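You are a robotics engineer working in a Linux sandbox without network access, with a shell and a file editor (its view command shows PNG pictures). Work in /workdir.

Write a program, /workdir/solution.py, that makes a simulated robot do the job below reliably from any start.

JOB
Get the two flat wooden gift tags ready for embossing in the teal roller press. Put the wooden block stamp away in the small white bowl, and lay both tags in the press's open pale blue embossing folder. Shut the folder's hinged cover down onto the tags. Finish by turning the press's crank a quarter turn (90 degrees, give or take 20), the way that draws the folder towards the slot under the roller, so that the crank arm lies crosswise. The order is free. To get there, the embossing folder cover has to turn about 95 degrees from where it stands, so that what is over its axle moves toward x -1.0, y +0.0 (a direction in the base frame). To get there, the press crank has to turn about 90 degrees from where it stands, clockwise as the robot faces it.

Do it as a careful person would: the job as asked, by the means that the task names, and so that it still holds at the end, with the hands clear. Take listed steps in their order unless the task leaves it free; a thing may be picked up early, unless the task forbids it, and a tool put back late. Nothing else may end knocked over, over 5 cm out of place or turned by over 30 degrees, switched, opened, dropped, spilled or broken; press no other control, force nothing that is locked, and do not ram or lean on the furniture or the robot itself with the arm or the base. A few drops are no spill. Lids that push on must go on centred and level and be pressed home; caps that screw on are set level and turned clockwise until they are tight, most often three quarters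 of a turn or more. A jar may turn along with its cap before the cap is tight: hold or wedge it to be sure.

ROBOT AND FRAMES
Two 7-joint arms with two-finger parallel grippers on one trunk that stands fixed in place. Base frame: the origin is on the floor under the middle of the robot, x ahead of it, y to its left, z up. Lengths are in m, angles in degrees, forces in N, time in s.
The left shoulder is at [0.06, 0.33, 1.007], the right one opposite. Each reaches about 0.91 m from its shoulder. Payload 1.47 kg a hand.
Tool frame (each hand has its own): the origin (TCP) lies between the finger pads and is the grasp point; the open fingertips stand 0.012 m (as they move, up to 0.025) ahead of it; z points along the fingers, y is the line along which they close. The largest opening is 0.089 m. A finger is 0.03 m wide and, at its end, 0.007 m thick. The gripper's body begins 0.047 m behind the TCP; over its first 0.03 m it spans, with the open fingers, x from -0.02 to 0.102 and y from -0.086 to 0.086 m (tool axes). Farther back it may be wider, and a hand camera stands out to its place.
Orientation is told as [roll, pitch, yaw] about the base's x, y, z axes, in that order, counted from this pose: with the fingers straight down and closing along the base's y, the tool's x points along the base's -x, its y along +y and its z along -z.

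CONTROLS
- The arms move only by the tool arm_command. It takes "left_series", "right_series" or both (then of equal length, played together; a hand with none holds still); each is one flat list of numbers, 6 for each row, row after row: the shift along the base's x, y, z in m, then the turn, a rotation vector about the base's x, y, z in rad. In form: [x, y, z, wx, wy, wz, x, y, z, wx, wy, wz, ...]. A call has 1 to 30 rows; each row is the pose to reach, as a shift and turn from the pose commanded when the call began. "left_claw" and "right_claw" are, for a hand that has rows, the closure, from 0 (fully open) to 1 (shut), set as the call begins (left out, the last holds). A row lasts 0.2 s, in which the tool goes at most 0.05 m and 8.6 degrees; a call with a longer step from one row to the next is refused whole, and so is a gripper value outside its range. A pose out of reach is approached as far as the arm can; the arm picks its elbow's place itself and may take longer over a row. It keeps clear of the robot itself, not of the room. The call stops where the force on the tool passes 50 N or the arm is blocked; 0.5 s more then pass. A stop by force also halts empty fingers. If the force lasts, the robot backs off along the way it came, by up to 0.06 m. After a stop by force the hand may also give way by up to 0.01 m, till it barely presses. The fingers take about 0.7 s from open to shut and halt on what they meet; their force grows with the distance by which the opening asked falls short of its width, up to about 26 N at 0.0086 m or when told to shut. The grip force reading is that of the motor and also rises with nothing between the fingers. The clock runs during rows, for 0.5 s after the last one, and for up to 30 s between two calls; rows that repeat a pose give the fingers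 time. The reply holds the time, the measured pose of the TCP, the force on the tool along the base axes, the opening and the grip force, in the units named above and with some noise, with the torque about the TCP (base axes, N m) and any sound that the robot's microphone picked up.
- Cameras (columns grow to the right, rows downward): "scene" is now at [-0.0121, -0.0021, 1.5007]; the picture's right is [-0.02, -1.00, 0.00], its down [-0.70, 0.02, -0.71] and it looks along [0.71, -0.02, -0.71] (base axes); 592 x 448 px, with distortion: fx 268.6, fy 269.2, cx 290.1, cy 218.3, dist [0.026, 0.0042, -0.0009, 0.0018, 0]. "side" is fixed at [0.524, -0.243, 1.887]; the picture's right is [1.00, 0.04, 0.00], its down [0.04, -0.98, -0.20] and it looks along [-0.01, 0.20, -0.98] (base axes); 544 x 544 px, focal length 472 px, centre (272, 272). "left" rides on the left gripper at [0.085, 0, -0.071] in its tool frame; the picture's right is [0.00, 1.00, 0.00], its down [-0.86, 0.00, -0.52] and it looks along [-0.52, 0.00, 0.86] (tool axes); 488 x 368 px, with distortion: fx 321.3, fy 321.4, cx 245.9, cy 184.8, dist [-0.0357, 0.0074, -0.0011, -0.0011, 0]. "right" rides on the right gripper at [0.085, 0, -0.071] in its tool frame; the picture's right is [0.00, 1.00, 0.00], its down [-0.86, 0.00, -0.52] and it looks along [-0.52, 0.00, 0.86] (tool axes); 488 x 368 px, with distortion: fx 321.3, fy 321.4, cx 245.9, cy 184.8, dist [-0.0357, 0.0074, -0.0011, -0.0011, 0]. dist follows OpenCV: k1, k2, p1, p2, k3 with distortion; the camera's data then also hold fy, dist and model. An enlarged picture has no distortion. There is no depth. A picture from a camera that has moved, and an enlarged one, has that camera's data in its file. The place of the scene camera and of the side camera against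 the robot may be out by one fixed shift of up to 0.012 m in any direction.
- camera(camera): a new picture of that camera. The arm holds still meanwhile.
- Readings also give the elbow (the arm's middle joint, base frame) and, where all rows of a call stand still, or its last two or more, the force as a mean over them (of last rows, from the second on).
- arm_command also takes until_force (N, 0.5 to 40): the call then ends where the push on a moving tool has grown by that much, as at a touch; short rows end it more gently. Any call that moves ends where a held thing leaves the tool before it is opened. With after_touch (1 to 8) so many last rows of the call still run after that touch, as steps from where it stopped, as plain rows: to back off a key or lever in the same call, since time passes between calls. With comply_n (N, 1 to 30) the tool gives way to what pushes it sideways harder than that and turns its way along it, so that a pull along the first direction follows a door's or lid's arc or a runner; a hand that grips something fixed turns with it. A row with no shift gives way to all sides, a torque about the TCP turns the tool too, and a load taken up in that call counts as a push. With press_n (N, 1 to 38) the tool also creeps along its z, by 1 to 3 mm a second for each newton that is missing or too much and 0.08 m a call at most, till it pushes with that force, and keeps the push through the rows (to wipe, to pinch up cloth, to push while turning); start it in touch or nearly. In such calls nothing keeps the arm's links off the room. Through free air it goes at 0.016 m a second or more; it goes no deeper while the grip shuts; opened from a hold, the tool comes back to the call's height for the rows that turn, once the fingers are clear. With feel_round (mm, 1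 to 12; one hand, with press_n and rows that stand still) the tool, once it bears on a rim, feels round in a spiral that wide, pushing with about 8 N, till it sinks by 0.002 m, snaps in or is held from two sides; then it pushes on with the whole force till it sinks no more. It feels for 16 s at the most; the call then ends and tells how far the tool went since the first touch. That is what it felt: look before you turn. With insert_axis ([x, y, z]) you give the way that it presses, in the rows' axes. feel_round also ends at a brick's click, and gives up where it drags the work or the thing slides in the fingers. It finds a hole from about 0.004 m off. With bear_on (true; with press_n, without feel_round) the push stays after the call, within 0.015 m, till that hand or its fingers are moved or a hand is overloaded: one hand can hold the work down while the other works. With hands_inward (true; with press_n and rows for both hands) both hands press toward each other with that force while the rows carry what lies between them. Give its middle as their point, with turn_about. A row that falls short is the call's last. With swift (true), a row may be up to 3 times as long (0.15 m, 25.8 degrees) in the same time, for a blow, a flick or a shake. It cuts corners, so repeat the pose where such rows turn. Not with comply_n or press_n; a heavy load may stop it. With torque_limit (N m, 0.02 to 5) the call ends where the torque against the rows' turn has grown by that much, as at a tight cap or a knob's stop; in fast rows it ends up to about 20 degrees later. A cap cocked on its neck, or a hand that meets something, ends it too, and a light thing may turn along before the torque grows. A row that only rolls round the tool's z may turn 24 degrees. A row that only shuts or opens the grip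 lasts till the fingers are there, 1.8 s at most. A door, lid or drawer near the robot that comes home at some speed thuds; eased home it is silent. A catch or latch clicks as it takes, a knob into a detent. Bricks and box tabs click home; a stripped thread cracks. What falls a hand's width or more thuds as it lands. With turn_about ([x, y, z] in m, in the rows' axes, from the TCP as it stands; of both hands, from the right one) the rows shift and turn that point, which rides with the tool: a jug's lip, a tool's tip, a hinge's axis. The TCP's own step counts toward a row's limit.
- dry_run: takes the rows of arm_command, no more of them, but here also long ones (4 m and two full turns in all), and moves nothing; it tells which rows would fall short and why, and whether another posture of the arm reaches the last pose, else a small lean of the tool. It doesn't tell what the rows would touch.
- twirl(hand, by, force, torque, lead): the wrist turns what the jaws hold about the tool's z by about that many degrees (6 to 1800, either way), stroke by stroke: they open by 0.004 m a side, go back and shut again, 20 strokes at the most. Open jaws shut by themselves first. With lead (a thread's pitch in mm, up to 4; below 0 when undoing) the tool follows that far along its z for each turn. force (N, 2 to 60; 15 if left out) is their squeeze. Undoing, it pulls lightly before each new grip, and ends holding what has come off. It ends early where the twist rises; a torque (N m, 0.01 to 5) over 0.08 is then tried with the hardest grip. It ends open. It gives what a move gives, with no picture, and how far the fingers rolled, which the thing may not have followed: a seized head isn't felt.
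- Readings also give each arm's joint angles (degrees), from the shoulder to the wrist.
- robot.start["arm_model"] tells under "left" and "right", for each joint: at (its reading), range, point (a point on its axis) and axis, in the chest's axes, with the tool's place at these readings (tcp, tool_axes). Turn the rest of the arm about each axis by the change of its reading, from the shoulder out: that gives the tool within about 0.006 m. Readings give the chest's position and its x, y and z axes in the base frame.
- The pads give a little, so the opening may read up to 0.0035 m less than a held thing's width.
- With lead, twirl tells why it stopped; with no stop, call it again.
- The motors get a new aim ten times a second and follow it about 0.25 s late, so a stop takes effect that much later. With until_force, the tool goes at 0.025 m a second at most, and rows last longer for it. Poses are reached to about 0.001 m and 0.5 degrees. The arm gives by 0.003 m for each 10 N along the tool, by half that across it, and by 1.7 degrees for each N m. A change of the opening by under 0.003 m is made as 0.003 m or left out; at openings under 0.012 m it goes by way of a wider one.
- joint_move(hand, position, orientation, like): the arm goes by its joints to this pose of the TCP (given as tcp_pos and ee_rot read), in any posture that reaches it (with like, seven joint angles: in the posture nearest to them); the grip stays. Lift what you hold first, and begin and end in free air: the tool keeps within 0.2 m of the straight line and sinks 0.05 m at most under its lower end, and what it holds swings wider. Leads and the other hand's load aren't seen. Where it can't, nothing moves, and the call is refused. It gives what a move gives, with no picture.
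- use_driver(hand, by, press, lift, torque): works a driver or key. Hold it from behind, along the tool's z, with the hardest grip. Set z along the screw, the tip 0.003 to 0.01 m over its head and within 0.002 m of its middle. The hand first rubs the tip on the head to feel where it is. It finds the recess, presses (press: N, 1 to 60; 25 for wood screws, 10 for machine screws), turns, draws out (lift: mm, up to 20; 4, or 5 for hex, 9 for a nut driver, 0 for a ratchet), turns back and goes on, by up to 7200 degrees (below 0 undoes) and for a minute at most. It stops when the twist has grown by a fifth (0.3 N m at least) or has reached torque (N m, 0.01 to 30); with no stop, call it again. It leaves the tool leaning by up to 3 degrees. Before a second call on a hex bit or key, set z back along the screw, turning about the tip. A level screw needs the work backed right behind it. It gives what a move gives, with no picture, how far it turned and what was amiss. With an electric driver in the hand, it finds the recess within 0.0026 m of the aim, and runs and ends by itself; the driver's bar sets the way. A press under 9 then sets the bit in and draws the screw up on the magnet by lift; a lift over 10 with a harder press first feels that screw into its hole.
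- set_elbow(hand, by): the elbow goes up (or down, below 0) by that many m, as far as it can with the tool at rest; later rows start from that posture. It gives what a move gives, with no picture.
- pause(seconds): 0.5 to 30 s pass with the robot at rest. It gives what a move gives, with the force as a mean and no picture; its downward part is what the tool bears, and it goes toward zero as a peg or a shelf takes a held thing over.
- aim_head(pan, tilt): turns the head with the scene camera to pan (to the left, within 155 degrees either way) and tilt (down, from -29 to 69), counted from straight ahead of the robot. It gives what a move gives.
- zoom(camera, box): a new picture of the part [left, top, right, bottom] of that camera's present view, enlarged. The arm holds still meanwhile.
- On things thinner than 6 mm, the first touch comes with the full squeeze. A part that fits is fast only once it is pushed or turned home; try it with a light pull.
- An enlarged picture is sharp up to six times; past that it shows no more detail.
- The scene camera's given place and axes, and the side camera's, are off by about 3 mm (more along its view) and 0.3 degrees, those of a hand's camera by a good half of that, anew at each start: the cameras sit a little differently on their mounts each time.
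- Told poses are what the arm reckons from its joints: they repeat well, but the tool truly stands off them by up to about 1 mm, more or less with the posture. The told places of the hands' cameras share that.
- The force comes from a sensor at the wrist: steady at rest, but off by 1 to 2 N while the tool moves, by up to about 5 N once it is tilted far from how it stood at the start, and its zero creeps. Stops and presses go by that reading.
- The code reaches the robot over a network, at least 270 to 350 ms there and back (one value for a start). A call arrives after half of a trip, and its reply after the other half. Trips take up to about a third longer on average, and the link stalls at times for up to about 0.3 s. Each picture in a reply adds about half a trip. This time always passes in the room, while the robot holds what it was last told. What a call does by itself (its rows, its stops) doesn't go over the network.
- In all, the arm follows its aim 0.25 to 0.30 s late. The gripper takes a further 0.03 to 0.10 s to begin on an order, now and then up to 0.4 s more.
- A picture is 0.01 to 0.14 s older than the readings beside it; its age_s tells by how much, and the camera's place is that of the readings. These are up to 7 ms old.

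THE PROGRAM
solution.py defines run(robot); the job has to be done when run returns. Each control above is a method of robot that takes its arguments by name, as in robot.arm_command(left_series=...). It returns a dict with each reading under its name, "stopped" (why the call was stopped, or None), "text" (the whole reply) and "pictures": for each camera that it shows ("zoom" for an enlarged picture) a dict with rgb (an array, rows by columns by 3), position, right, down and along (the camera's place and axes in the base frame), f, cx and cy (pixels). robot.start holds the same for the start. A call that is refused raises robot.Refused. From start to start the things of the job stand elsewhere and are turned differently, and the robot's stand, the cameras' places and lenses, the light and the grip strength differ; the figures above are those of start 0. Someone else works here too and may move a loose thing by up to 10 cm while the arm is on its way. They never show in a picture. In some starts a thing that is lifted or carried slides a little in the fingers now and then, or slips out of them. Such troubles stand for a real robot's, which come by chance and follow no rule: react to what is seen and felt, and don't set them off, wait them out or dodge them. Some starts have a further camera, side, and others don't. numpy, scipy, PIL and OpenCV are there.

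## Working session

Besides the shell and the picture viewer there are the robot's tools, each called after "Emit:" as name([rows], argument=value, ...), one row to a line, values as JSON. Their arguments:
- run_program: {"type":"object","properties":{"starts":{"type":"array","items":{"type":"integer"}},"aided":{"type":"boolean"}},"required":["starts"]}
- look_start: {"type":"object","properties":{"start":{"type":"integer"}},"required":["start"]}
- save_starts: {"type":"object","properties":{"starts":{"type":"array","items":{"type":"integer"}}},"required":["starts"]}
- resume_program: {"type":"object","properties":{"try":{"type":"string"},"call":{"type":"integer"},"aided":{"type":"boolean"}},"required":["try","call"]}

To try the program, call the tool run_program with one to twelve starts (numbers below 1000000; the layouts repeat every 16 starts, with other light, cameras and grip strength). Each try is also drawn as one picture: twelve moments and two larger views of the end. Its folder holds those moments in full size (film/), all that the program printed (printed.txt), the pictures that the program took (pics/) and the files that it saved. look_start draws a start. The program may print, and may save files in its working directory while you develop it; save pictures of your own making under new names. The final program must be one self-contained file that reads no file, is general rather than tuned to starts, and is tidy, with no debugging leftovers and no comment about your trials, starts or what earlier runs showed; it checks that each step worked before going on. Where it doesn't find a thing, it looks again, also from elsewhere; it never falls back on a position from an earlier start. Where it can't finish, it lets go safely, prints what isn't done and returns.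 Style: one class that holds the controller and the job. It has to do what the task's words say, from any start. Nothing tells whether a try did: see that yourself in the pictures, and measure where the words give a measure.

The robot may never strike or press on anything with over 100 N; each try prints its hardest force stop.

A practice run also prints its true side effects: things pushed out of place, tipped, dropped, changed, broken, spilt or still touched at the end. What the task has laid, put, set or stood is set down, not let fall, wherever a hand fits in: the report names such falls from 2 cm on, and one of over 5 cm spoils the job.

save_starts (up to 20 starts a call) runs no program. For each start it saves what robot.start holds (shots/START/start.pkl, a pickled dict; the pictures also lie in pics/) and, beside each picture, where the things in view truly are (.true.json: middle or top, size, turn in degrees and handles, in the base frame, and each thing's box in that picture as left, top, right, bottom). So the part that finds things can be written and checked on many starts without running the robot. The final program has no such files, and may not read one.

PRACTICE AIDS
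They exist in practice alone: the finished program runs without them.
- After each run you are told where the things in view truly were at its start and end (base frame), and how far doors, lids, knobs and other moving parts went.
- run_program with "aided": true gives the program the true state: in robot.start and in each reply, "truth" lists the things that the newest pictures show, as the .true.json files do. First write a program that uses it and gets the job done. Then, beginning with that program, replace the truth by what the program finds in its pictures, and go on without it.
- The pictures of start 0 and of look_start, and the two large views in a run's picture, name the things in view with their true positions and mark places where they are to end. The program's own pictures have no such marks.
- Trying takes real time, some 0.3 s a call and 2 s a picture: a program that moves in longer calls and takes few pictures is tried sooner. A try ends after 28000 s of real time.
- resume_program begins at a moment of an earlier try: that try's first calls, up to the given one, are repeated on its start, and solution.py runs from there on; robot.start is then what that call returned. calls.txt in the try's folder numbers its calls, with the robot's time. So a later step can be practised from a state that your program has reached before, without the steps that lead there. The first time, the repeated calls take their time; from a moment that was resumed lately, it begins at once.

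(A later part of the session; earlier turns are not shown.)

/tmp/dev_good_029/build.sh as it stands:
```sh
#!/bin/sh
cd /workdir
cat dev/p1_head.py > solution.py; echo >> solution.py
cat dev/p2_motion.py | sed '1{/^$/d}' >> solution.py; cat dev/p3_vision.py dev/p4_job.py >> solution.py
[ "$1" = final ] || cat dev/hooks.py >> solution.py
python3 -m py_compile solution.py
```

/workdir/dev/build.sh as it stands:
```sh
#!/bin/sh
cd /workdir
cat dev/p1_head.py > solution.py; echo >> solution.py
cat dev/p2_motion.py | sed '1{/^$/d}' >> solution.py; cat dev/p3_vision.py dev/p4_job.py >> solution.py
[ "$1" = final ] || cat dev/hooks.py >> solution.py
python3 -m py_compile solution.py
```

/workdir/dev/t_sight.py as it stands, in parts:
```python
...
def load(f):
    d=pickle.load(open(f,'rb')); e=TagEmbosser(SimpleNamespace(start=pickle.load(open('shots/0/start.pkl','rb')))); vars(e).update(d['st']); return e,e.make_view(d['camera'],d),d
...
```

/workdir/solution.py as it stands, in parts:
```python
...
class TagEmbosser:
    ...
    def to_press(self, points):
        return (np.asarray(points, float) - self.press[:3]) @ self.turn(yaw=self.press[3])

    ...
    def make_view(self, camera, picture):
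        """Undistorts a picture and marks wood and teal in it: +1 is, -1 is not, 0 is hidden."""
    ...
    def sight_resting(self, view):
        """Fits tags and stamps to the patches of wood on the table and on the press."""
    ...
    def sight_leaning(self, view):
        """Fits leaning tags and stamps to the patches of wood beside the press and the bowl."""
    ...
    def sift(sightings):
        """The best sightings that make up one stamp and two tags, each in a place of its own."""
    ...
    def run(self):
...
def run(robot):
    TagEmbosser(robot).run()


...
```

```bash
cd /workdir && dev/build.sh final && cp solution.py /tmp/final_ctx6.py && wc -l solution.py && awk 'length>100' solution.py | wc -l && (python3 -m pyflakes solution.py 2>/dev/null || true); grep -n -i "open(\|pickle\|truth\|debug\|start [0-9]\|trial\|run 0" solution.py; grep -n "print(" solution.py; sed -n 52,70p solution.py
```

```text
1185 solution.py
0
1168:            print("The hands stay where they are:", refusal)
1178:            print("Done: stamp in the bowl, tags under the cover, crank crosswise.")
1180:            print(f"Stopped, as {trouble}. Not done:", "; ".join(name for name, _ in steps))
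                    (0.079, 0.096, -0.047, 0.047, 0.06), (0.079, 0.096, -0.04, 0.04, 0.118))
    COVER_BLOCKS = ((0.063, 0.07, -0.198, -0.032, 0.115), (0.069, 0.078, -0.198, -0.032, 0.182))

    # Where the left hand watches the press from, and the places that a search looks at.
    WATCH_POSES = ((-0.10, -0.01, 0.27, 0, 12, 5), (-0.2, 0.1, 0.3, -34, -8, 20))
    SEARCH_PLACES = ((-0.01, -0.13, 0.046), (-0.06, -0.34, 0), (-0.04, -0.53, 0),
                     (-0.14, -0.42, 0), (0.08, -0.38, 0), (-0.04, -0.7, 0), (-0.14, -0.2, 0),
                     (0.1, -0.58, 0), (-0.14, -0.6, 0))

    def __init__(self, robot):
        self.robot = robot
        self.state = dict(robot.start)
        self.shoulder = {hand: np.add(model["point"][0], robot.start["chest position"])
                         for hand, model in robot.start["arm_model"].items()}
        self.colour_cast = {}
        self.press = None
        self.cover, self.crank = self.COVER_OPEN, 0.0
        self.watch_bias = np.zeros(4)
        self.bowl, self.things, self.held = None, [], None
```

Emit:
run_program(starts=[163,164,165,166,167,168,169,170,171,172,177,178])

```text
start 163: the program ran to its end; ended at 268 s after 136 calls; force stops 0; side effects: none; picture: runs/036_start163/film.png
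truly, at the start (base frame, m): wood block stamp middle [0.648, 0.085, 0.819], turned -90.0 degrees; bead dish middle [0.552, -0.365, 0.776], turned -154.0 degrees; plywood gift tag middle [0.68, -0.09, 0.761], turned 0.0 degrees; embossing folder top [0.658, 0.085, 0.806], turned -90.0 degrees; plywood gift tag middle [0.587, -0.071, 0.761], turned -65.0 degrees; embossing folder cover middle [0.73, 0.085, 0.876], turned to 95.0 degrees (shut 0.0, open 99.0); press crank middle [0.534, 0.2, 0.863], turned to 0.0 degrees (shut 0.0, open 360.0)
truly, at the end (base frame, m): wood block stamp middle [0.553, -0.366, 0.777], turned -90.0 degrees; bead dish middle [0.552, -0.365, 0.776], turned -154.0 degrees; plywood gift tag middle [0.65, 0.05, 0.807], turned 180.0 degrees; embossing folder top [0.658, 0.1, 0.806], turned -90.0 degrees; plywood gift tag middle [0.65, 0.121, 0.808], turned 0.0 degrees; embossing folder cover middle [0.657, 0.1, 0.813], turned to 3.4 degrees (shut 0.0, open 99.0); press crank middle [0.534, 0.168, 0.83], turned to 91.7 degrees (shut 0.0, open 360.0); press roller middle [0.66, 0.2, 0.831], turned to 41.9 degrees (shut 0.0, open 360.0); embossing press middle [0.66, 0.2, 0.819], turned -90.0 degrees; press bed middle [0.66, 0.1, 0.8], slid to 0.0146 (shut 0.0, open 0.23)
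truly, parts that move: embossing folder cover turns from 0 (shut) to 99 (open) degrees: 95 at the start, 3.3 to 95.2 on the way, 3.4 at the end; press crank turns from 0 (shut) to 360 (open) degrees: 0 at the start, 0 to 91.7 on the way, 91.7 at the end; press roller turns from 0 (shut) to 360 (open) degrees: 0 at the start, 0 to 41.9 on the way, 41.9 at the end; press bed slides from 0 (shut) to 230 (open) mm: 0 at the start, 0 to 14.6 on the way, 14.6 at the end; punch plunger slides from 0 (shut) to 16 (open) mm: -0 at the start, -0 to -0 on the way, -0 at the end; punch lever turns from -9 (shut) to 2 (open) degrees: -9 at the start, -9 to -9 on the way, -9 at the end
Done: stamp in the bowl, tags under the cover, crank crosswise.

start 164: the program ran to its end; ended at 256 s after 128 calls; force stops 0; side effects: none; picture: runs/036_start164/film.png
truly, at the start (base frame, m): wood block stamp middle [0.648, -0.015, 0.819], turned -90.0 degrees; bead dish middle [0.591, -0.384, 0.776], turned 151.0 degrees; plywood gift tag middle [0.701, -0.188, 0.761], turned -98.0 degrees; embossing folder top [0.658, -0.015, 0.806], turned -90.0 degrees; plywood gift tag middle [0.538, -0.181, 0.761], turned -163.0 degrees; embossing folder cover middle [0.73, -0.015, 0.876], turned to 95.0 degrees (shut 0.0, open 99.0); press crank middle [0.534, 0.1, 0.863], turned to 0.0 degrees (shut 0.0, open 360.0); press roller middle [0.66, 0.1, 0.831], turned to 0.0 degrees (shut 0.0, open 360.0); embossing press middle [0.66, 0.1, 0.819], turned -90.0 degrees
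truly, at the end (base frame, m): wood block stamp middle [0.592, -0.385, 0.777], turned -90.0 degrees; bead dish middle [0.591, -0.384, 0.776], turned 151.0 degrees; plywood gift tag middle [0.649, -0.046, 0.807], turned 0.0 degrees; embossing folder top [0.658, -0.001, 0.806], turned -90.0 degrees; plywood gift tag middle [0.65, 0.025, 0.808], turned 0.0 degrees; embossing folder cover middle [0.657, -0.001, 0.813], turned to 3.3 degrees (shut 0.0, open 99.0); press crank middle [0.534, 0.068, 0.833], turned to 86.3 degrees (shut 0.0, open 360.0); press roller middle [0.66, 0.1, 0.831], turned to 39.5 degrees (shut 0.0, open 360.0); embossing press middle [0.66, 0.1, 0.819], turned -90.0 degrees; press bed middle [0.66, -0.001, 0.8], slid to 0.0138 (shut 0.0, open 0.23)
truly, parts that move: embossing folder cover turns from 0 (shut) to 99 (open) degrees: 95 at the start, 3.3 to 95.1 on the way, 3.3 at the end; press crank turns from 0 (shut) to 360 (open) degrees: 0 at the start, 0 to 86.3 on the way, 86.3 at the end; press roller turns from 0 (shut) to 360 (open) degrees: 0 at the start, 0 to 39.5 on the way, 39.5 at the end; press bed slides from 0 (shut) to 230 (open) mm: 0 at the start, 0 to 13.8 on the way, 13.8 at the end; punch plunger slides from 0 (shut) to 16 (open) mm: -0 at the start, -0 to -0 on the way, -0 at the end; punch lever turns from -9 (shut) to 2 (open) degrees: -9 at the start, -9 to -9 on the way, -9 at the end
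Done: stamp in the bowl, tags under the cover, crank crosswise.

start 165: the program ran to its end; ended at 239 s after 117 calls; force stops 0; side effects: none; picture: runs/036_start165/film.png
truly, at the start (base frame, m): wood block stamp middle [0.648, 0.035, 0.819], turned -90.0 degrees; bead dish middle [0.622, -0.457, 0.776], turned -34.0 degrees; plywood gift tag middle [0.666, -0.127, 0.761], turned -84.0 degrees; embossing folder top [0.658, 0.035, 0.806], turned -90.0 degrees; plywood gift tag middle [0.576, -0.186, 0.761], turned 98.0 degrees; embossing folder cover middle [0.73, 0.035, 0.876], turned to 95.0 degrees (shut 0.0, open 99.0); press crank middle [0.534, 0.15, 0.863], turned to 0.0 degrees (shut 0.0, open 360.0); press roller middle [0.66, 0.15, 0.831], turned to 0.0 degrees (shut 0.0, open 360.0); embossing press middle [0.66, 0.15, 0.819], turned -90.0 degrees; press bed middle [0.66, 0.035, 0.8], slid to 0.0 (shut 0.0, open 0.23)
truly, at the end (base frame, m): wood block stamp middle [0.622, -0.459, 0.777], turned -91.0 degrees; bead dish middle [0.622, -0.457, 0.776], turned -34.0 degrees; plywood gift tag middle [0.647, 0.071, 0.808], turned 0.0 degrees; embossing folder top [0.658, 0.049, 0.806], turned -90.0 degrees; plywood gift tag middle [0.647, 0.0, 0.807], turned -180.0 degrees; embossing folder cover middle [0.657, 0.049, 0.812], turned to 3.0 degrees (shut 0.0, open 99.0); press crank middle [0.534, 0.118, 0.831], turned to 89.5 degrees (shut 0.0, open 360.0); press roller middle [0.66, 0.15, 0.831], turned to 41.0 degrees (shut 0.0, open 360.0); embossing press middle [0.66, 0.15, 0.819], turned -90.0 degrees; press bed middle [0.66, 0.049, 0.8], slid to 0.0143 (shut 0.0, open 0.23)
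truly, parts that move: embossing folder cover turns from 0 (shut) to 99 (open) degrees: 95 at the start, 3 to 95.1 on the way, 3 at the end; press crank turns from 0 (shut) to 360 (open) degrees: 0 at the start, 0 to 89.5 on the way, 89.5 at the end; press roller turns from 0 (shut) to 360 (open) degrees: 0 at the start, 0 to 41 on the way, 41 at the end; press bed slides from 0 (shut) to 230 (open) mm: 0 at the start, 0 to 14.3 on the way, 14.3 at the end; punch plunger slides from 0 (shut) to 16 (open) mm: -0 at the start, -0 to -0 on the way, -0 at the end; punch lever turns from -9 (shut) to 2 (open) degrees: -9 at the start, -9 to -9 on the way, -9 at the end
Done: stamp in the bowl, tags under the cover, crank crosswise.

start 166: the program ran to its end; ended at 343 s after 168 calls; force stops 0; side effects: none; picture: runs/036_start166/film.png
truly, at the start (base frame, m): wood block stamp middle [0.648, 0.035, 0.819], turned -90.0 degrees; bead dish middle [0.641, -0.341, 0.776], turned 177.0 degrees; plywood gift tag middle [0.698, -0.134, 0.761], turned -119.0 degrees; embossing folder top [0.658, 0.035, 0.806], turned -90.0 degrees; plywood gift tag middle [0.589, -0.194, 0.761], turned 76.0 degrees; embossing folder cover middle [0.73, 0.035, 0.876], turned to 95.0 degrees (shut 0.0, open 99.0); press crank middle [0.534, 0.15, 0.863], turned to 0.0 degrees (shut 0.0, open 360.0)
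truly, at the end (base frame, m): wood block stamp middle [0.638, -0.347, 0.779], turned -131.0 degrees; bead dish middle [0.641, -0.343, 0.776], turned 178.0 degrees; plywood gift tag middle [0.65, 0.072, 0.808], turned 0.0 degrees; embossing folder top [0.658, 0.049, 0.806], turned -90.0 degrees; plywood gift tag middle [0.65, 0.004, 0.807], turned -180.0 degrees; embossing folder cover middle [0.657, 0.049, 0.813], turned to 3.3 degrees (shut 0.0, open 99.0); press crank middle [0.534, 0.118, 0.83], turned to 90.5 degrees (shut 0.0, open 360.0); press roller middle [0.66, 0.15, 0.831], turned to 41.4 degrees (shut 0.0, open 360.0); embossing press middle [0.66, 0.15, 0.819], turned -90.0 degrees; press bed middle [0.66, 0.049, 0.8], slid to 0.0145 (shut 0.0, open 0.23)
truly, parts that move: embossing folder cover turns from 0 (shut) to 99 (open) degrees: 95 at the start, 3.3 to 95.1 on the way, 3.3 at the end; press crank turns from 0 (shut) to 360 (open) degrees: 0 at the start, 0 to 90.5 on the way, 90.5 at the end; press roller turns from 0 (shut) to 360 (open) degrees: 0 at the start, 0 to 41.4 on the way, 41.4 at the end; press bed slides from 0 (shut) to 230 (open) mm: 0 at the start, 0 to 14.5 on the way, 14.5 at the end; punch plunger slides from 0 (shut) to 16 (open) mm: -0 at the start, -0 to -0 on the way, -0 at the end; punch lever turns from -9 (shut) to 2 (open) degrees: -9 at the start, -9 to -9 on the way, -9 at the end
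Done: stamp in the bowl, tags under the cover, crank crosswise.

start 167: the program ran to its end; ended at 223 s after 111 calls; force stops 0; side effects: none; picture: runs/036_start167/film.png
truly, at the start (base frame, m): wood block stamp middle [0.648, -0.015, 0.819], turned -90.0 degrees; bead dish middle [0.606, -0.356, 0.776], turned 151.0 degrees; plywood gift tag middle [0.717, -0.185, 0.761], turned -4.0 degrees; embossing folder top [0.658, -0.015, 0.806], turned -90.0 degrees; plywood gift tag middle [0.559, -0.176, 0.761], turned 88.0 degrees; embossing folder cover middle [0.73, -0.015, 0.876], turned to 95.0 degrees (shut 0.0, open 99.0); press crank middle [0.534, 0.1, 0.863], turned to 0.0 degrees (shut 0.0, open 360.0)
truly, at the end (base frame, m): wood block stamp middle [0.606, -0.358, 0.777], turned -90.0 degrees; bead dish middle [0.606, -0.356, 0.776], turned 151.0 degrees; plywood gift tag middle [0.652, -0.051, 0.807], turned -180.0 degrees; embossing folder top [0.658, 0.0, 0.806], turned -90.0 degrees; plywood gift tag middle [0.654, 0.02, 0.807], turned 180.0 degrees; embossing folder cover middle [0.657, 0.0, 0.813], turned to 3.7 degrees (shut 0.0, open 99.0); press crank middle [0.534, 0.068, 0.829], turned to 92.9 degrees (shut 0.0, open 360.0); press roller middle [0.66, 0.1, 0.831], turned to 42.5 degrees (shut 0.0, open 360.0); embossing press middle [0.66, 0.1, 0.819], turned -90.0 degrees; press bed middle [0.66, 0.0, 0.8], slid to 0.0148 (shut 0.0, open 0.23)
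truly, parts that move: embossing folder cover turns from 0 (shut) to 99 (open) degrees: 95 at the start, 3.7 to 95.1 on the way, 3.7 at the end; press crank turns from 0 (shut) to 360 (open) degrees: 0 at the start, 0 to 92.9 on the way, 92.9 at the end; press roller turns from 0 (shut) to 360 (open) degrees: 0 at the start, 0 to 42.5 on the way, 42.5 at the end; press bed slides from 0 (shut) to 230 (open) mm: 0 at the start, 0 to 14.8 on the way, 14.8 at the end; punch plunger slides from 0 (shut) to 16 (open) mm: -0 at the start, -0 to -0 on the way, -0 at the end; punch lever turns from -9 (shut) to 2 (open) degrees: -9 at the start, -9 to -9 on the way, -9 at the end
Done: stamp in the bowl, tags under the cover, crank crosswise.

start 168: the program ran to its end; ended at 232 s after 118 calls; force stops 0; side effects: none; picture: runs/036_start168/film.png
truly, at the start (base frame, m): wood block stamp middle [0.648, -0.015, 0.819], turned -90.0 degrees; bead dish middle [0.597, -0.489, 0.776], turned -95.0 degrees; plywood gift tag middle [0.63, -0.221, 0.761], turned -83.0 degrees; embossing folder top [0.658, -0.015, 0.806], turned -90.0 degrees; plywood gift tag middle [0.546, -0.208, 0.761], turned -129.0 degrees; embossing folder cover middle [0.73, -0.015, 0.876], turned to 95.0 degrees (shut 0.0, open 99.0); press crank middle [0.534, 0.1, 0.863], turned to 0.0 degrees (shut 0.0, open 360.0); press roller middle [0.66, 0.1, 0.831], turned to 0.0 degrees (shut 0.0, open 360.0)
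truly, at the end (base frame, m): wood block stamp middle [0.595, -0.489, 0.777], turned -89.0 degrees; bead dish middle [0.597, -0.489, 0.776], turned -95.0 degrees; plywood gift tag middle [0.654, -0.053, 0.808], turned 0.0 degrees; embossing folder top [0.658, -0.001, 0.806], turned -90.0 degrees; plywood gift tag middle [0.653, 0.02, 0.808], turned 0.0 degrees; embossing folder cover middle [0.657, -0.001, 0.813], turned to 3.8 degrees (shut 0.0, open 99.0); press crank middle [0.534, 0.068, 0.83], turned to 91.0 degrees (shut 0.0, open 360.0); press roller middle [0.66, 0.1, 0.831], turned to 41.6 degrees (shut 0.0, open 360.0); embossing press middle [0.66, 0.1, 0.819], turned -90.0 degrees; press bed middle [0.66, -0.001, 0.8], slid to 0.0145 (shut 0.0, open 0.23)
truly, parts that move: embossing folder cover turns from 0 (shut) to 99 (open) degrees: 95 at the start, 3.8 to 95.1 on the way, 3.8 at the end; press crank turns from 0 (shut) to 360 (open) degrees: 0 at the start, 0 to 91 on the way, 91 at the end; press roller turns from 0 (shut) to 360 (open) degrees: 0 at the start, 0 to 41.6 on the way, 41.6 at the end; press bed slides from 0 (shut) to 230 (open) mm: 0 at the start, 0 to 14.5 on the way, 14.5 at the end; punch plunger slides from 0 (shut) to 16 (open) mm: -0 at the start, -0 to -0 on the way, -0 at the end; punch lever turns from -9 (shut) to 2 (open) degrees: -9 at the start, -9 to -9 on the way, -9 at the end
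Done: stamp in the bowl, tags under the cover, crank crosswise.

start 169: the program ran to its end; ended at 237 s after 118 calls; force stops 0; side effects: none; picture: runs/036_start169/film.png
truly, at the start (base frame, m): wood block stamp middle [0.648, 0.035, 0.819], turned -90.0 degrees; bead dish middle [0.655, -0.485, 0.776], turned -70.0 degrees; plywood gift tag middle [0.626, -0.144, 0.761], turned -136.0 degrees; embossing folder top [0.658, 0.035, 0.806], turned -90.0 degrees; plywood gift tag middle [0.577, -0.282, 0.761], turned -106.0 degrees; embossing folder cover middle [0.73, 0.035, 0.876], turned to 95.0 degrees (shut 0.0, open 99.0); press crank middle [0.534, 0.15, 0.863], turned to 0.0 degrees (shut 0.0, open 360.0)
truly, at the end (base frame, m): wood block stamp middle [0.656, -0.487, 0.777], turned -90.0 degrees; bead dish middle [0.655, -0.485, 0.776], turned -70.0 degrees; plywood gift tag middle [0.647, 0.071, 0.807], turned 0.0 degrees; embossing folder top [0.658, 0.049, 0.806], turned -90.0 degrees; plywood gift tag middle [0.649, 0.0, 0.808], turned 0.0 degrees; embossing folder cover middle [0.657, 0.049, 0.812], turned to 3.2 degrees (shut 0.0, open 99.0); press crank middle [0.534, 0.118, 0.831], turned to 90.2 degrees (shut 0.0, open 360.0); press roller middle [0.66, 0.15, 0.831], turned to 41.3 degrees (shut 0.0, open 360.0); embossing press middle [0.66, 0.15, 0.819], turned -90.0 degrees; press bed middle [0.66, 0.049, 0.8], slid to 0.0144 (shut 0.0, open 0.23)
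truly, parts that move: embossing folder cover turns from 0 (shut) to 99 (open) degrees: 95 at the start, 3.1 to 95.1 on the way, 3.2 at the end; press crank turns from 0 (shut) to 360 (open) degrees: 0 at the start, 0 to 90.2 on the way, 90.2 at the end; press roller turns from 0 (shut) to 360 (open) degrees: 0 at the start, 0 to 41.3 on the way, 41.3 at the end; press bed slides from 0 (shut) to 230 (open) mm: 0 at the start, 0 to 14.4 on the way, 14.4 at the end; punch plunger slides from 0 (shut) to 16 (open) mm: -0 at the start, -0 to -0 on the way, -0 at the end; punch lever turns from -9 (shut) to 2 (open) degrees: -9 at the start, -9 to -9 on the way, -9 at the end
Done: stamp in the bowl, tags under the cover, crank crosswise.

start 170: the program ran to its end; ended at 282 s after 138 calls; force stops 0; side effects: none; picture: runs/036_start170/film.png
truly, at the start (base frame, m): wood block stamp middle [0.598, -0.015, 0.819], turned -90.0 degrees; bead dish middle [0.643, -0.498, 0.776], turned -157.0 degrees; plywood gift tag middle [0.525, -0.228, 0.761], turned 57.0 degrees; embossing folder top [0.608, -0.015, 0.806], turned -90.0 degrees; plywood gift tag middle [0.56, -0.333, 0.761], turned 176.0 degrees; embossing folder cover middle [0.68, -0.015, 0.876], turned to 95.0 degrees (shut 0.0, open 99.0); press crank middle [0.484, 0.1, 0.863], turned to 0.0 degrees (shut 0.0, open 360.0); press roller middle [0.61, 0.1, 0.831], turned to 0.0 degrees (shut 0.0, open 360.0)
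truly, at the end (base frame, m): wood block stamp middle [0.641, -0.499, 0.777], turned -90.0 degrees; bead dish middle [0.643, -0.498, 0.776], turned -157.0 degrees; plywood gift tag middle [0.599, 0.022, 0.807], turned 179.0 degrees; embossing folder top [0.608, -0.001, 0.806], turned -90.0 degrees; plywood gift tag middle [0.601, -0.05, 0.808], turned 0.0 degrees; embossing folder cover middle [0.607, -0.001, 0.813], turned to 3.3 degrees (shut 0.0, open 99.0); press crank middle [0.484, 0.068, 0.831], turned to 89.8 degrees (shut 0.0, open 360.0); press roller middle [0.61, 0.1, 0.831], turned to 41.1 degrees (shut 0.0, open 360.0); embossing press middle [0.61, 0.1, 0.819], turned -90.0 degrees; press bed middle [0.61, -0.001, 0.8], slid to 0.0143 (shut 0.0, open 0.23); crinkled foil piece middle [0.833, -0.436, 0.762], its own corners [[0.773, -0.381, 0.76], [0.8, -0.493, 0.764], [0.894, -0.489, 0.764], [0.866, -0.365, 0.761]], 100% lying open; silicone mat middle [0.817, -0.484, 0.761], its own corners [[0.724, -0.434, 0.761], [0.767, -0.577, 0.761], [0.91, -0.533, 0.761], [0.866, -0.39, 0.761]], 100% lying open; white backing paper middle [0.845, -0.442, 0.763], its own corners [[0.784, -0.38, 0.761], [0.829, -0.472, 0.778], [0.905, -0.507, 0.767], [0.872, -0.36, 0.761]], 95% lying open
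truly, parts that move: embossing folder cover turns from 0 (shut) to 99 (open) degrees: 95 at the start, 3.3 to 95.1 on the way, 3.3 at the end; press crank turns from 0 (shut) to 360 (open) degrees: 0 at the start, 0 to 89.8 on the way, 89.8 at the end; press roller turns from 0 (shut) to 360 (open) degrees: 0 at the start, 0 to 41.1 on the way, 41.1 at the end; press bed slides from 0 (shut) to 230 (open) mm: 0 at the start, 0 to 14.3 on the way, 14.3 at the end; punch plunger slides from 0 (shut) to 16 (open) mm: -0 at the start, -0 to -0 on the way, -0 at the end; punch lever turns from -9 (shut) to 2 (open) degrees: -9 at the start, -9 to -9 on the way, -9 at the end
Done: stamp in the bowl, tags under the cover, crank crosswise.

start 171: the program ran to its end; ended at 228 s after 116 calls; force stops 0; side effects: none; picture: runs/036_start171/film.png
truly, at the start (base frame, m): wood block stamp middle [0.648, -0.015, 0.819], turned -90.0 degrees; bead dish middle [0.6, -0.456, 0.776], turned -96.0 degrees; plywood gift tag middle [0.68, -0.19, 0.761], turned 0.0 degrees; embossing folder top [0.658, -0.015, 0.806], turned -90.0 degrees; plywood gift tag middle [0.573, -0.167, 0.761], turned 161.0 degrees; embossing folder cover middle [0.73, -0.015, 0.876], turned to 95.0 degrees (shut 0.0, open 99.0); press crank middle [0.534, 0.1, 0.863], turned to 0.0 degrees (shut 0.0, open 360.0); press roller middle [0.66, 0.1, 0.831], turned to 0.0 degrees (shut 0.0, open 360.0)
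truly, at the end (base frame, m): wood block stamp middle [0.598, -0.461, 0.779], turned -90.0 degrees; bead dish middle [0.6, -0.457, 0.776], turned -96.0 degrees; plywood gift tag middle [0.65, -0.052, 0.807], turned -180.0 degrees; embossing folder top [0.658, -0.001, 0.806], turned -90.0 degrees; plywood gift tag middle [0.653, 0.021, 0.807], turned -180.0 degrees; embossing folder cover middle [0.657, -0.001, 0.813], turned to 3.5 degrees (shut 0.0, open 99.0); press crank middle [0.534, 0.068, 0.83], turned to 90.4 degrees (shut 0.0, open 360.0); press roller middle [0.66, 0.1, 0.831], turned to 41.4 degrees (shut 0.0, open 360.0); embossing press middle [0.66, 0.1, 0.819], turned -90.0 degrees; press bed middle [0.66, -0.001, 0.8], slid to 0.0144 (shut 0.0, open 0.23)
truly, parts that move: embossing folder cover turns from 0 (shut) to 99 (open) degrees: 95 at the start, 3.5 to 95.1 on the way, 3.5 at the end; press crank turns from 0 (shut) to 360 (open) degrees: 0 at the start, 0 to 90.4 on the way, 90.4 at the end; press roller turns from 0 (shut) to 360 (open) degrees: 0 at the start, 0 to 41.4 on the way, 41.4 at the end; press bed slides from 0 (shut) to 230 (open) mm: 0 at the start, 0 to 14.4 on the way, 14.4 at the end; punch plunger slides from 0 (shut) to 16 (open) mm: -0 at the start, -0 to -0 on the way, -0 at the end; punch lever turns from -9 (shut) to 2 (open) degrees: -9 at the start, -9 to -9 on the way, -9 at the end
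Done: stamp in the bowl, tags under the cover, crank crosswise.

start 172: the program ran to its end; ended at 340 s after 171 calls; force stops 0; side effects: none; picture: runs/036_start172/film.png
truly, at the start (base frame, m): wood block stamp middle [0.598, 0.035, 0.819], turned -90.0 degrees; bead dish middle [0.64, -0.376, 0.776], turned 120.0 degrees; plywood gift tag middle [0.643, -0.155, 0.761], turned -140.0 degrees; embossing folder top [0.608, 0.035, 0.806], turned -90.0 degrees; plywood gift tag middle [0.483, -0.207, 0.761], turned 95.0 degrees; embossing folder cover middle [0.68, 0.035, 0.876], turned to 95.0 degrees (shut 0.0, open 99.0); press crank middle [0.484, 0.15, 0.863], turned to 0.0 degrees (shut 0.0, open 360.0); press roller middle [0.61, 0.15, 0.831], turned to 0.0 degrees (shut 0.0, open 360.0); embossing press middle [0.61, 0.15, 0.819], turned -90.0 degrees; press bed middle [0.61, 0.035, 0.8], slid to 0.0 (shut 0.0, open 0.23)
truly, at the end (base frame, m): wood block stamp middle [0.641, -0.373, 0.778], turned -90.0 degrees; bead dish middle [0.64, -0.376, 0.776], turned 120.0 degrees; plywood gift tag middle [0.602, 0.001, 0.807], turned -180.0 degrees; embossing folder top [0.608, 0.049, 0.806], turned -90.0 degrees; plywood gift tag middle [0.598, 0.072, 0.807], turned 180.0 degrees; embossing folder cover middle [0.607, 0.049, 0.813], turned to 3.3 degrees (shut 0.0, open 99.0); press crank middle [0.484, 0.118, 0.831], turned to 90.3 degrees (shut 0.0, open 360.0); press roller middle [0.61, 0.15, 0.831], turned to 41.3 degrees (shut 0.0, open 360.0); embossing press middle [0.61, 0.15, 0.819], turned -90.0 degrees; press bed middle [0.61, 0.049, 0.8], slid to 0.0144 (shut 0.0, open 0.23); silicone mat middle [0.817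, -0.434, 0.761], its own corners [[0.724, -0.384, 0.761], [0.767, -0.527, 0.761], [0.91, -0.483, 0.761], [0.866, -0.34, 0.761]], 100% lying open; crinkled foil piece middle [0.833, -0.386, 0.762], its own corners [[0.773, -0.331, 0.76], [0.8, -0.443, 0.764], [0.894, -0.439, 0.764], [0.866, -0.315, 0.761]], 100% lying open; white backing paper middle [0.845, -0.392, 0.763], its own corners [[0.784, -0.33, 0.761], [0.83, -0.422, 0.778], [0.905, -0.457, 0.767], [0.872, -0.31, 0.761]], 95% lying open; printed backing paper middle [0.815, -0.498, 0.764], its own corners [[0.768, -0.489, 0.77], [0.769, -0.558, 0.761], [0.863, -0.556, 0.76], [0.862, -0.488, 0.77]], 77% lying open; grid paper sheet middle [0.85, -0.398, 0.76], its own corners [[0.71, -0.182, 0.76], [0.71, -0.614, 0.76], [0.99, -0.614, 0.76], [0.99, -0.182, 0.76]], 100% lying open
truly, parts that move: embossing folder cover turns from 0 (shut) to 99 (open) degrees: 95 at the start, 3.3 to 96.2 on the way, 3.3 at the end; press crank turns from 0 (shut) to 360 (open) degrees: 0 at the start, 0 to 90.3 on the way, 90.3 at the end; press roller turns from 0 (shut) to 360 (open) degrees: 0 at the start, 0 to 41.3 on the way, 41.3 at the end; press bed slides from 0 (shut) to 230 (open) mm: 0 at the start, 0 to 14.4 on the way, 14.4 at the end; punch plunger slides from 0 (shut) to 16 (open) mm: -0 at the start, -0 to -0 on the way, -0 at the end; punch lever turns from -9 (shut) to 2 (open) degrees: -9 at the start, -9 to -9 on the way, -9 at the end
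Done: stamp in the bowl, tags under the cover, crank crosswise.

start 177: the program ran to its end; ended at 313 s after 158 calls; force stops 0; side effects: none; picture: runs/036_start177/film.png
truly, at the start (base frame, m): wood block stamp middle [0.698, -0.015, 0.819], turned -90.0 degrees; bead dish middle [0.636, -0.498, 0.776], turned -31.0 degrees; plywood gift tag middle [0.73, -0.19, 0.761], turned 0.0 degrees; embossing folder top [0.708, -0.015, 0.806], turned -90.0 degrees; plywood gift tag middle [0.604, -0.349, 0.761], turned 83.0 degrees; embossing folder cover middle [0.78, -0.015, 0.876], turned to 95.0 degrees (shut 0.0, open 99.0); press crank middle [0.584, 0.1, 0.863], turned to 0.0 degrees (shut 0.0, open 360.0)
truly, at the end (base frame, m): wood block stamp middle [0.638, -0.499, 0.777], turned -90.0 degrees; bead dish middle [0.636, -0.498, 0.776], turned -31.0 degrees; plywood gift tag middle [0.696, 0.021, 0.807], turned 180.0 degrees; embossing folder top [0.708, -0.001, 0.806], turned -90.0 degrees; plywood gift tag middle [0.697, -0.049, 0.807], turned 180.0 degrees; embossing folder cover middle [0.707, -0.001, 0.812], turned to 3.0 degrees (shut 0.0, open 99.0); press crank middle [0.584, 0.068, 0.831], turned to 89.4 degrees (shut 0.0, open 360.0); press roller middle [0.71, 0.1, 0.831], turned to 40.9 degrees (shut 0.0, open 360.0); embossing press middle [0.71, 0.1, 0.819], turned -90.0 degrees; press bed middle [0.71, -0.001, 0.8], slid to 0.0143 (shut 0.0, open 0.23)
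truly, parts that move: embossing folder cover turns from 0 (shut) to 99 (open) degrees: 95 at the start, 3 to 95.1 on the way, 3 at the end; press crank turns from 0 (shut) to 360 (open) degrees: 0 at the start, 0 to 89.4 on the way, 89.4 at the end; press roller turns from 0 (shut) to 360 (open) degrees: 0 at the start, 0 to 40.9 on the way, 40.9 at the end; press bed slides from 0 (shut) to 230 (open) mm: 0 at the start, 0 to 14.3 on the way, 14.3 at the end; punch plunger slides from 0 (shut) to 16 (open) mm: -0 at the start, -0 to -0 on the way, -0 at the end; punch lever turns from -9 (shut) to 2 (open) degrees: -9 at the start, -9 to -9 on the way, -9 at the end
Done: stamp in the bowl, tags under the cover, crank crosswise.

start 178: the program ran to its end; ended at 225 s after 109 calls; force stops 0; side effects: none; picture: runs/036_start178/film.png
truly, at the start (base frame, m): wood block stamp middle [0.698, -0.015, 0.819], turned -90.0 degrees; bead dish middle [0.678, -0.361, 0.776], turned -6.0 degrees; plywood gift tag middle [0.754, -0.22, 0.761], turned 98.0 degrees; embossing folder top [0.708, -0.015, 0.806], turned -90.0 degrees; plywood gift tag middle [0.677, -0.177, 0.761], turned -110.0 degrees; embossing folder cover middle [0.78, -0.015, 0.876], turned to 95.0 degrees (shut 0.0, open 99.0); press crank middle [0.584, 0.1, 0.863], turned to 0.0 degrees (shut 0.0, open 360.0)
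truly, at the end (base frame, m): wood block stamp middle [0.678, -0.362, 0.777], turned -90.0 degrees; bead dish middle [0.678, -0.361, 0.776], turned -6.0 degrees; plywood gift tag middle [0.7, -0.047, 0.807], turned -180.0 degrees; embossing folder top [0.708, -0.001, 0.806], turned -90.0 degrees; plywood gift tag middle [0.7, 0.023, 0.808], turned 0.0 degrees; embossing folder cover middle [0.707, -0.001, 0.813], turned to 3.3 degrees (shut 0.0, open 99.0); press crank middle [0.584, 0.068, 0.831], turned to 90.0 degrees (shut 0.0, open 360.0); press roller middle [0.71, 0.1, 0.831], turned to 41.2 degrees (shut 0.0, open 360.0); embossing press middle [0.71, 0.1, 0.819], turned -90.0 degrees; press bed middle [0.71, -0.001, 0.8], slid to 0.0144 (shut 0.0, open 0.23)
truly, parts that move: embossing folder cover turns from 0 (shut) to 99 (open) degrees: 95 at the start, 3.3 to 95.1 on the way, 3.3 at the end; press crank turns from 0 (shut) to 360 (open) degrees: 0 at the start, 0 to 90 on the way, 90 at the end; press roller turns from 0 (shut) to 360 (open) degrees: 0 at the start, 0 to 41.2 on the way, 41.2 at the end; press bed slides from 0 (shut) to 230 (open) mm: 0 at the start, 0 to 14.4 on the way, 14.4 at the end; punch plunger slides from 0 (shut) to 16 (open) mm: -0 at the start, -0 to -0 on the way, -0 at the end; punch lever turns from -9 (shut) to 2 (open) degrees: -9 at the start, -9 to -9 on the way, -9 at the end
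Done: stamp in the bowl, tags under the cover, crank crosswise.
```

```bash
cd /workdir; cmp solution.py /tmp/final_ctx6.py && ls runs/036_start172/pics | head -5; cat runs/036_start172/pics/$(ls runs/036_start172/pics | grep right.json | sed -n 3p) | tr -d ' \n' | cut -c1-400; echo
cat > dev/replay.py <<'E'
import sys,json,glob,pickle
exec(open('/tmp/final_ctx6.py').read())
def story(run,P):
    e=TagEmbosser(SimpleNamespace(start=pickle.load(open('shots/0/start.pkl','rb'))))
    e.press=np.array([*P,.76,0]); known=[]; out=[]
    for f in sorted(glob.glob(run+'/pics/*_right.png')):
        d=json.load(open(f[:-4]+'.json')); d['rgb']=cv2.imread(f)[...,::-1]
        d=d.get('camera',d) if isinstance(d.get('camera'),dict) else d
        v=e.make_view('right',d); n=f.split('/')[-1][:3]
        if v.eye[2]<1.02: continue
        for t in e.sift([*e.sight_resting(v),*e.sight_leaning(v)]):
            if t.quality>.87 and all(k!=t.kind or np.linalg.norm(a-t.at)>.012 for k,a in known):
                known.append((t.kind,t.at)); r=e.to_press(t.at)-e.FOLDER
                out.append(f"{n}:{t.kind[0]}({r[0]:.3f},{r[1]:.3f}{',lean' if t.downhill is not None else ''})")
    print(run[-3:],' '.join(out))
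for s,P in((163,(.66,.2)),(164,(.66,.1)),(166,(.66,.15)),(170,(.61,.1)),(172,(.61,.15)),(177,(.71,.1))): story(f'runs/036_start{s}',P)
E
python3 dev/replay.py
```

```text
000_left.json
000_left.png
000_right.json
000_right.png
000_scene.json
{"position":[0.51,-0.1664,1.0977],"right":[0.4849,0.8746,0.0037],"down":[0.8391,-0.4665,0.2799],"along":[0.2464,-0.1326,-0.9601],"f":321.3,"cx":245.9,"cy":184.8,"fy":321.4,"dist":[-0.0357,0.0074,-0.0011,-0.0011,0],"model":"radial","age_s":0.045}

163 000:t(-0.069,-0.159) 000:t(0.025,-0.178) 066:t(-0.046,-0.064) 069:s(-0.104,-0.451) 126:t(-0.006,-0.050)
164 000:t(-0.118,-0.167) 000:t(0.046,-0.174) 010:s(-0.011,0.000) 040:s(-0.066,-0.371) 067:t(-0.006,0.026) 091:t(-0.001,-0.166) 117:t(-0.008,-0.046)
166 000:t(-0.067,-0.225) 000:t(0.042,-0.166) 000:s(-0.009,0.003) 029:s(0.033,-0.017) 062:s(0.037,-0.486) 088:s(-0.016,-0.381) 116:t(-0.005,0.024) 138:t(-0.050,-0.179) 163:t(-0.005,-0.045)
170 000:t(-0.052,-0.322) 000:t(-0.087,-0.216) 000:s(-0.015,-0.003) 046:s(0.029,-0.484) 096:t(-0.013,0.021) 126:t(-0.011,-0.051)
172 000:t(-0.123,-0.242) 000:s(-0.010,-0.002) 000:t(0.037,-0.190) 043:s(0.035,-0.408) 066:t(0.008,-0.121,lean) 097:t(-0.007,0.023) 115:t(-0.013,-0.146) 133:t(-0.022,-0.162) 163:t(-0.003,-0.049)
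177 000:t(-0.101,-0.334) 000:s(-0.010,-0.001) 000:t(0.025,-0.176) 043:s(-0.068,-0.486) 097:t(-0.008,0.021) 124:t(-0.087,-0.289) 149:t(-0.007,-0.050)
```

```bash
cd /workdir && python3 - <<'E'
import glob,os
for s in (163,164,166,170,172,177,178):
    r=f'runs/036_start{s}'; o=''
    for l in open(r+'/calls.txt'):
        p=l.split()
        if not p[0].isdigit(): continue
        n=int(p[0]); k=p[-1]
        if k=='camera':
            o+=f' |{n} ' if os.path.exists(f'{r}/pics/{n:03d}_left.png') else 'R'
        else: o+=k[0]
    print(s,o)
E
```

```text
163 jaRaR |6 aRaRaaRaRaaaaaaRaaaaRaaRaRaa |35 aRaaaaaaaaRaaRaRaRaaRaRaaaaaaRaaaaRaaRaRaRaaaRaRaaaaaaaRaaaaRaaRaRaRRRaRaaaaaaajRaaRajjaRaaaaaaaaaaaR
164 jaRaR |6 aRaRaaRaRaaaaaRaaaaRaaRaRaaRaRaaaaaaaRaaaaRaaRaRaaRaRaaaaaaaaRaaRaRaaRaRaaaaaaRaaaaRaaRaRRRaRaaaaaaajRaaRajjaRaaaaaaaaaaaR
166 jaRaR |6 aRaRaaRaRaaRRaaaRaRaaRaRaaaaaaaaaaRaaRaRaRaaRa |53 aaaaaRaaaaRaaRaRaaRaaaRaaaaaaaRaaaaRaaRaRaaRaRaaaaaaaaRaaRaRaaRaRaaaaaaRaaaaRaaRa |135 RRaRaaaaaaajRaaRajjaRaaaaaaaaaaaR
170 jaRaR |6 aRaRaRaaRaRaaaaaaRaaaaRaaRaRaRaaRaRaaaaaaRaaRaRaRaaRaRaaaaaaaRaaaaRaaRaRaRaaRaRaaaaaaa |93 aaaaRaaRaRaRRRaRaaaaaaajRaaRajjaRaaaaaaaaaaaR
172 jaRaR |6 aRaRaaRaRaaaaaaRaaaaRaaRaRa |34 aaRaRaaaaaaaaaRaaRaRaRaaRaRaaaaaaaRaaaaRaaRaRaRaRaaaaaRaaRaRaRaRaaaaaRaaRaRaRaaRaaaRaaaaaaaRaaaaRaaRaRaRRRaRaaaaaaajRaaRajjaRaaaaaaaaaaaR
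177 jaRaR |6 aRaRaaRaRaaaaaaRaaaaRaaRaRa |34 aaRaRaaaaaaaaRaaRaRaRaaRaRaaaaaaaRaaaaRaaRaRaRaaRaRaaaaaaaaRaaRaRaRaaRaRaaaaaaRaaaa |118 aaRaRaRRRaRaaaaaaajRaaRajja |146 aaaaaaaaaaaR
178 jaRaR |6 aRaRaaRaRaaaaaRaaaaRaaRaRaa |34 aRaaaaaaaRaaaaRaaRaRaaRaRaaaaaaRaaaaRaaRaRRRaRaaaaaaajRaa |92 ajjaRaaaaaaaaaaaR
```

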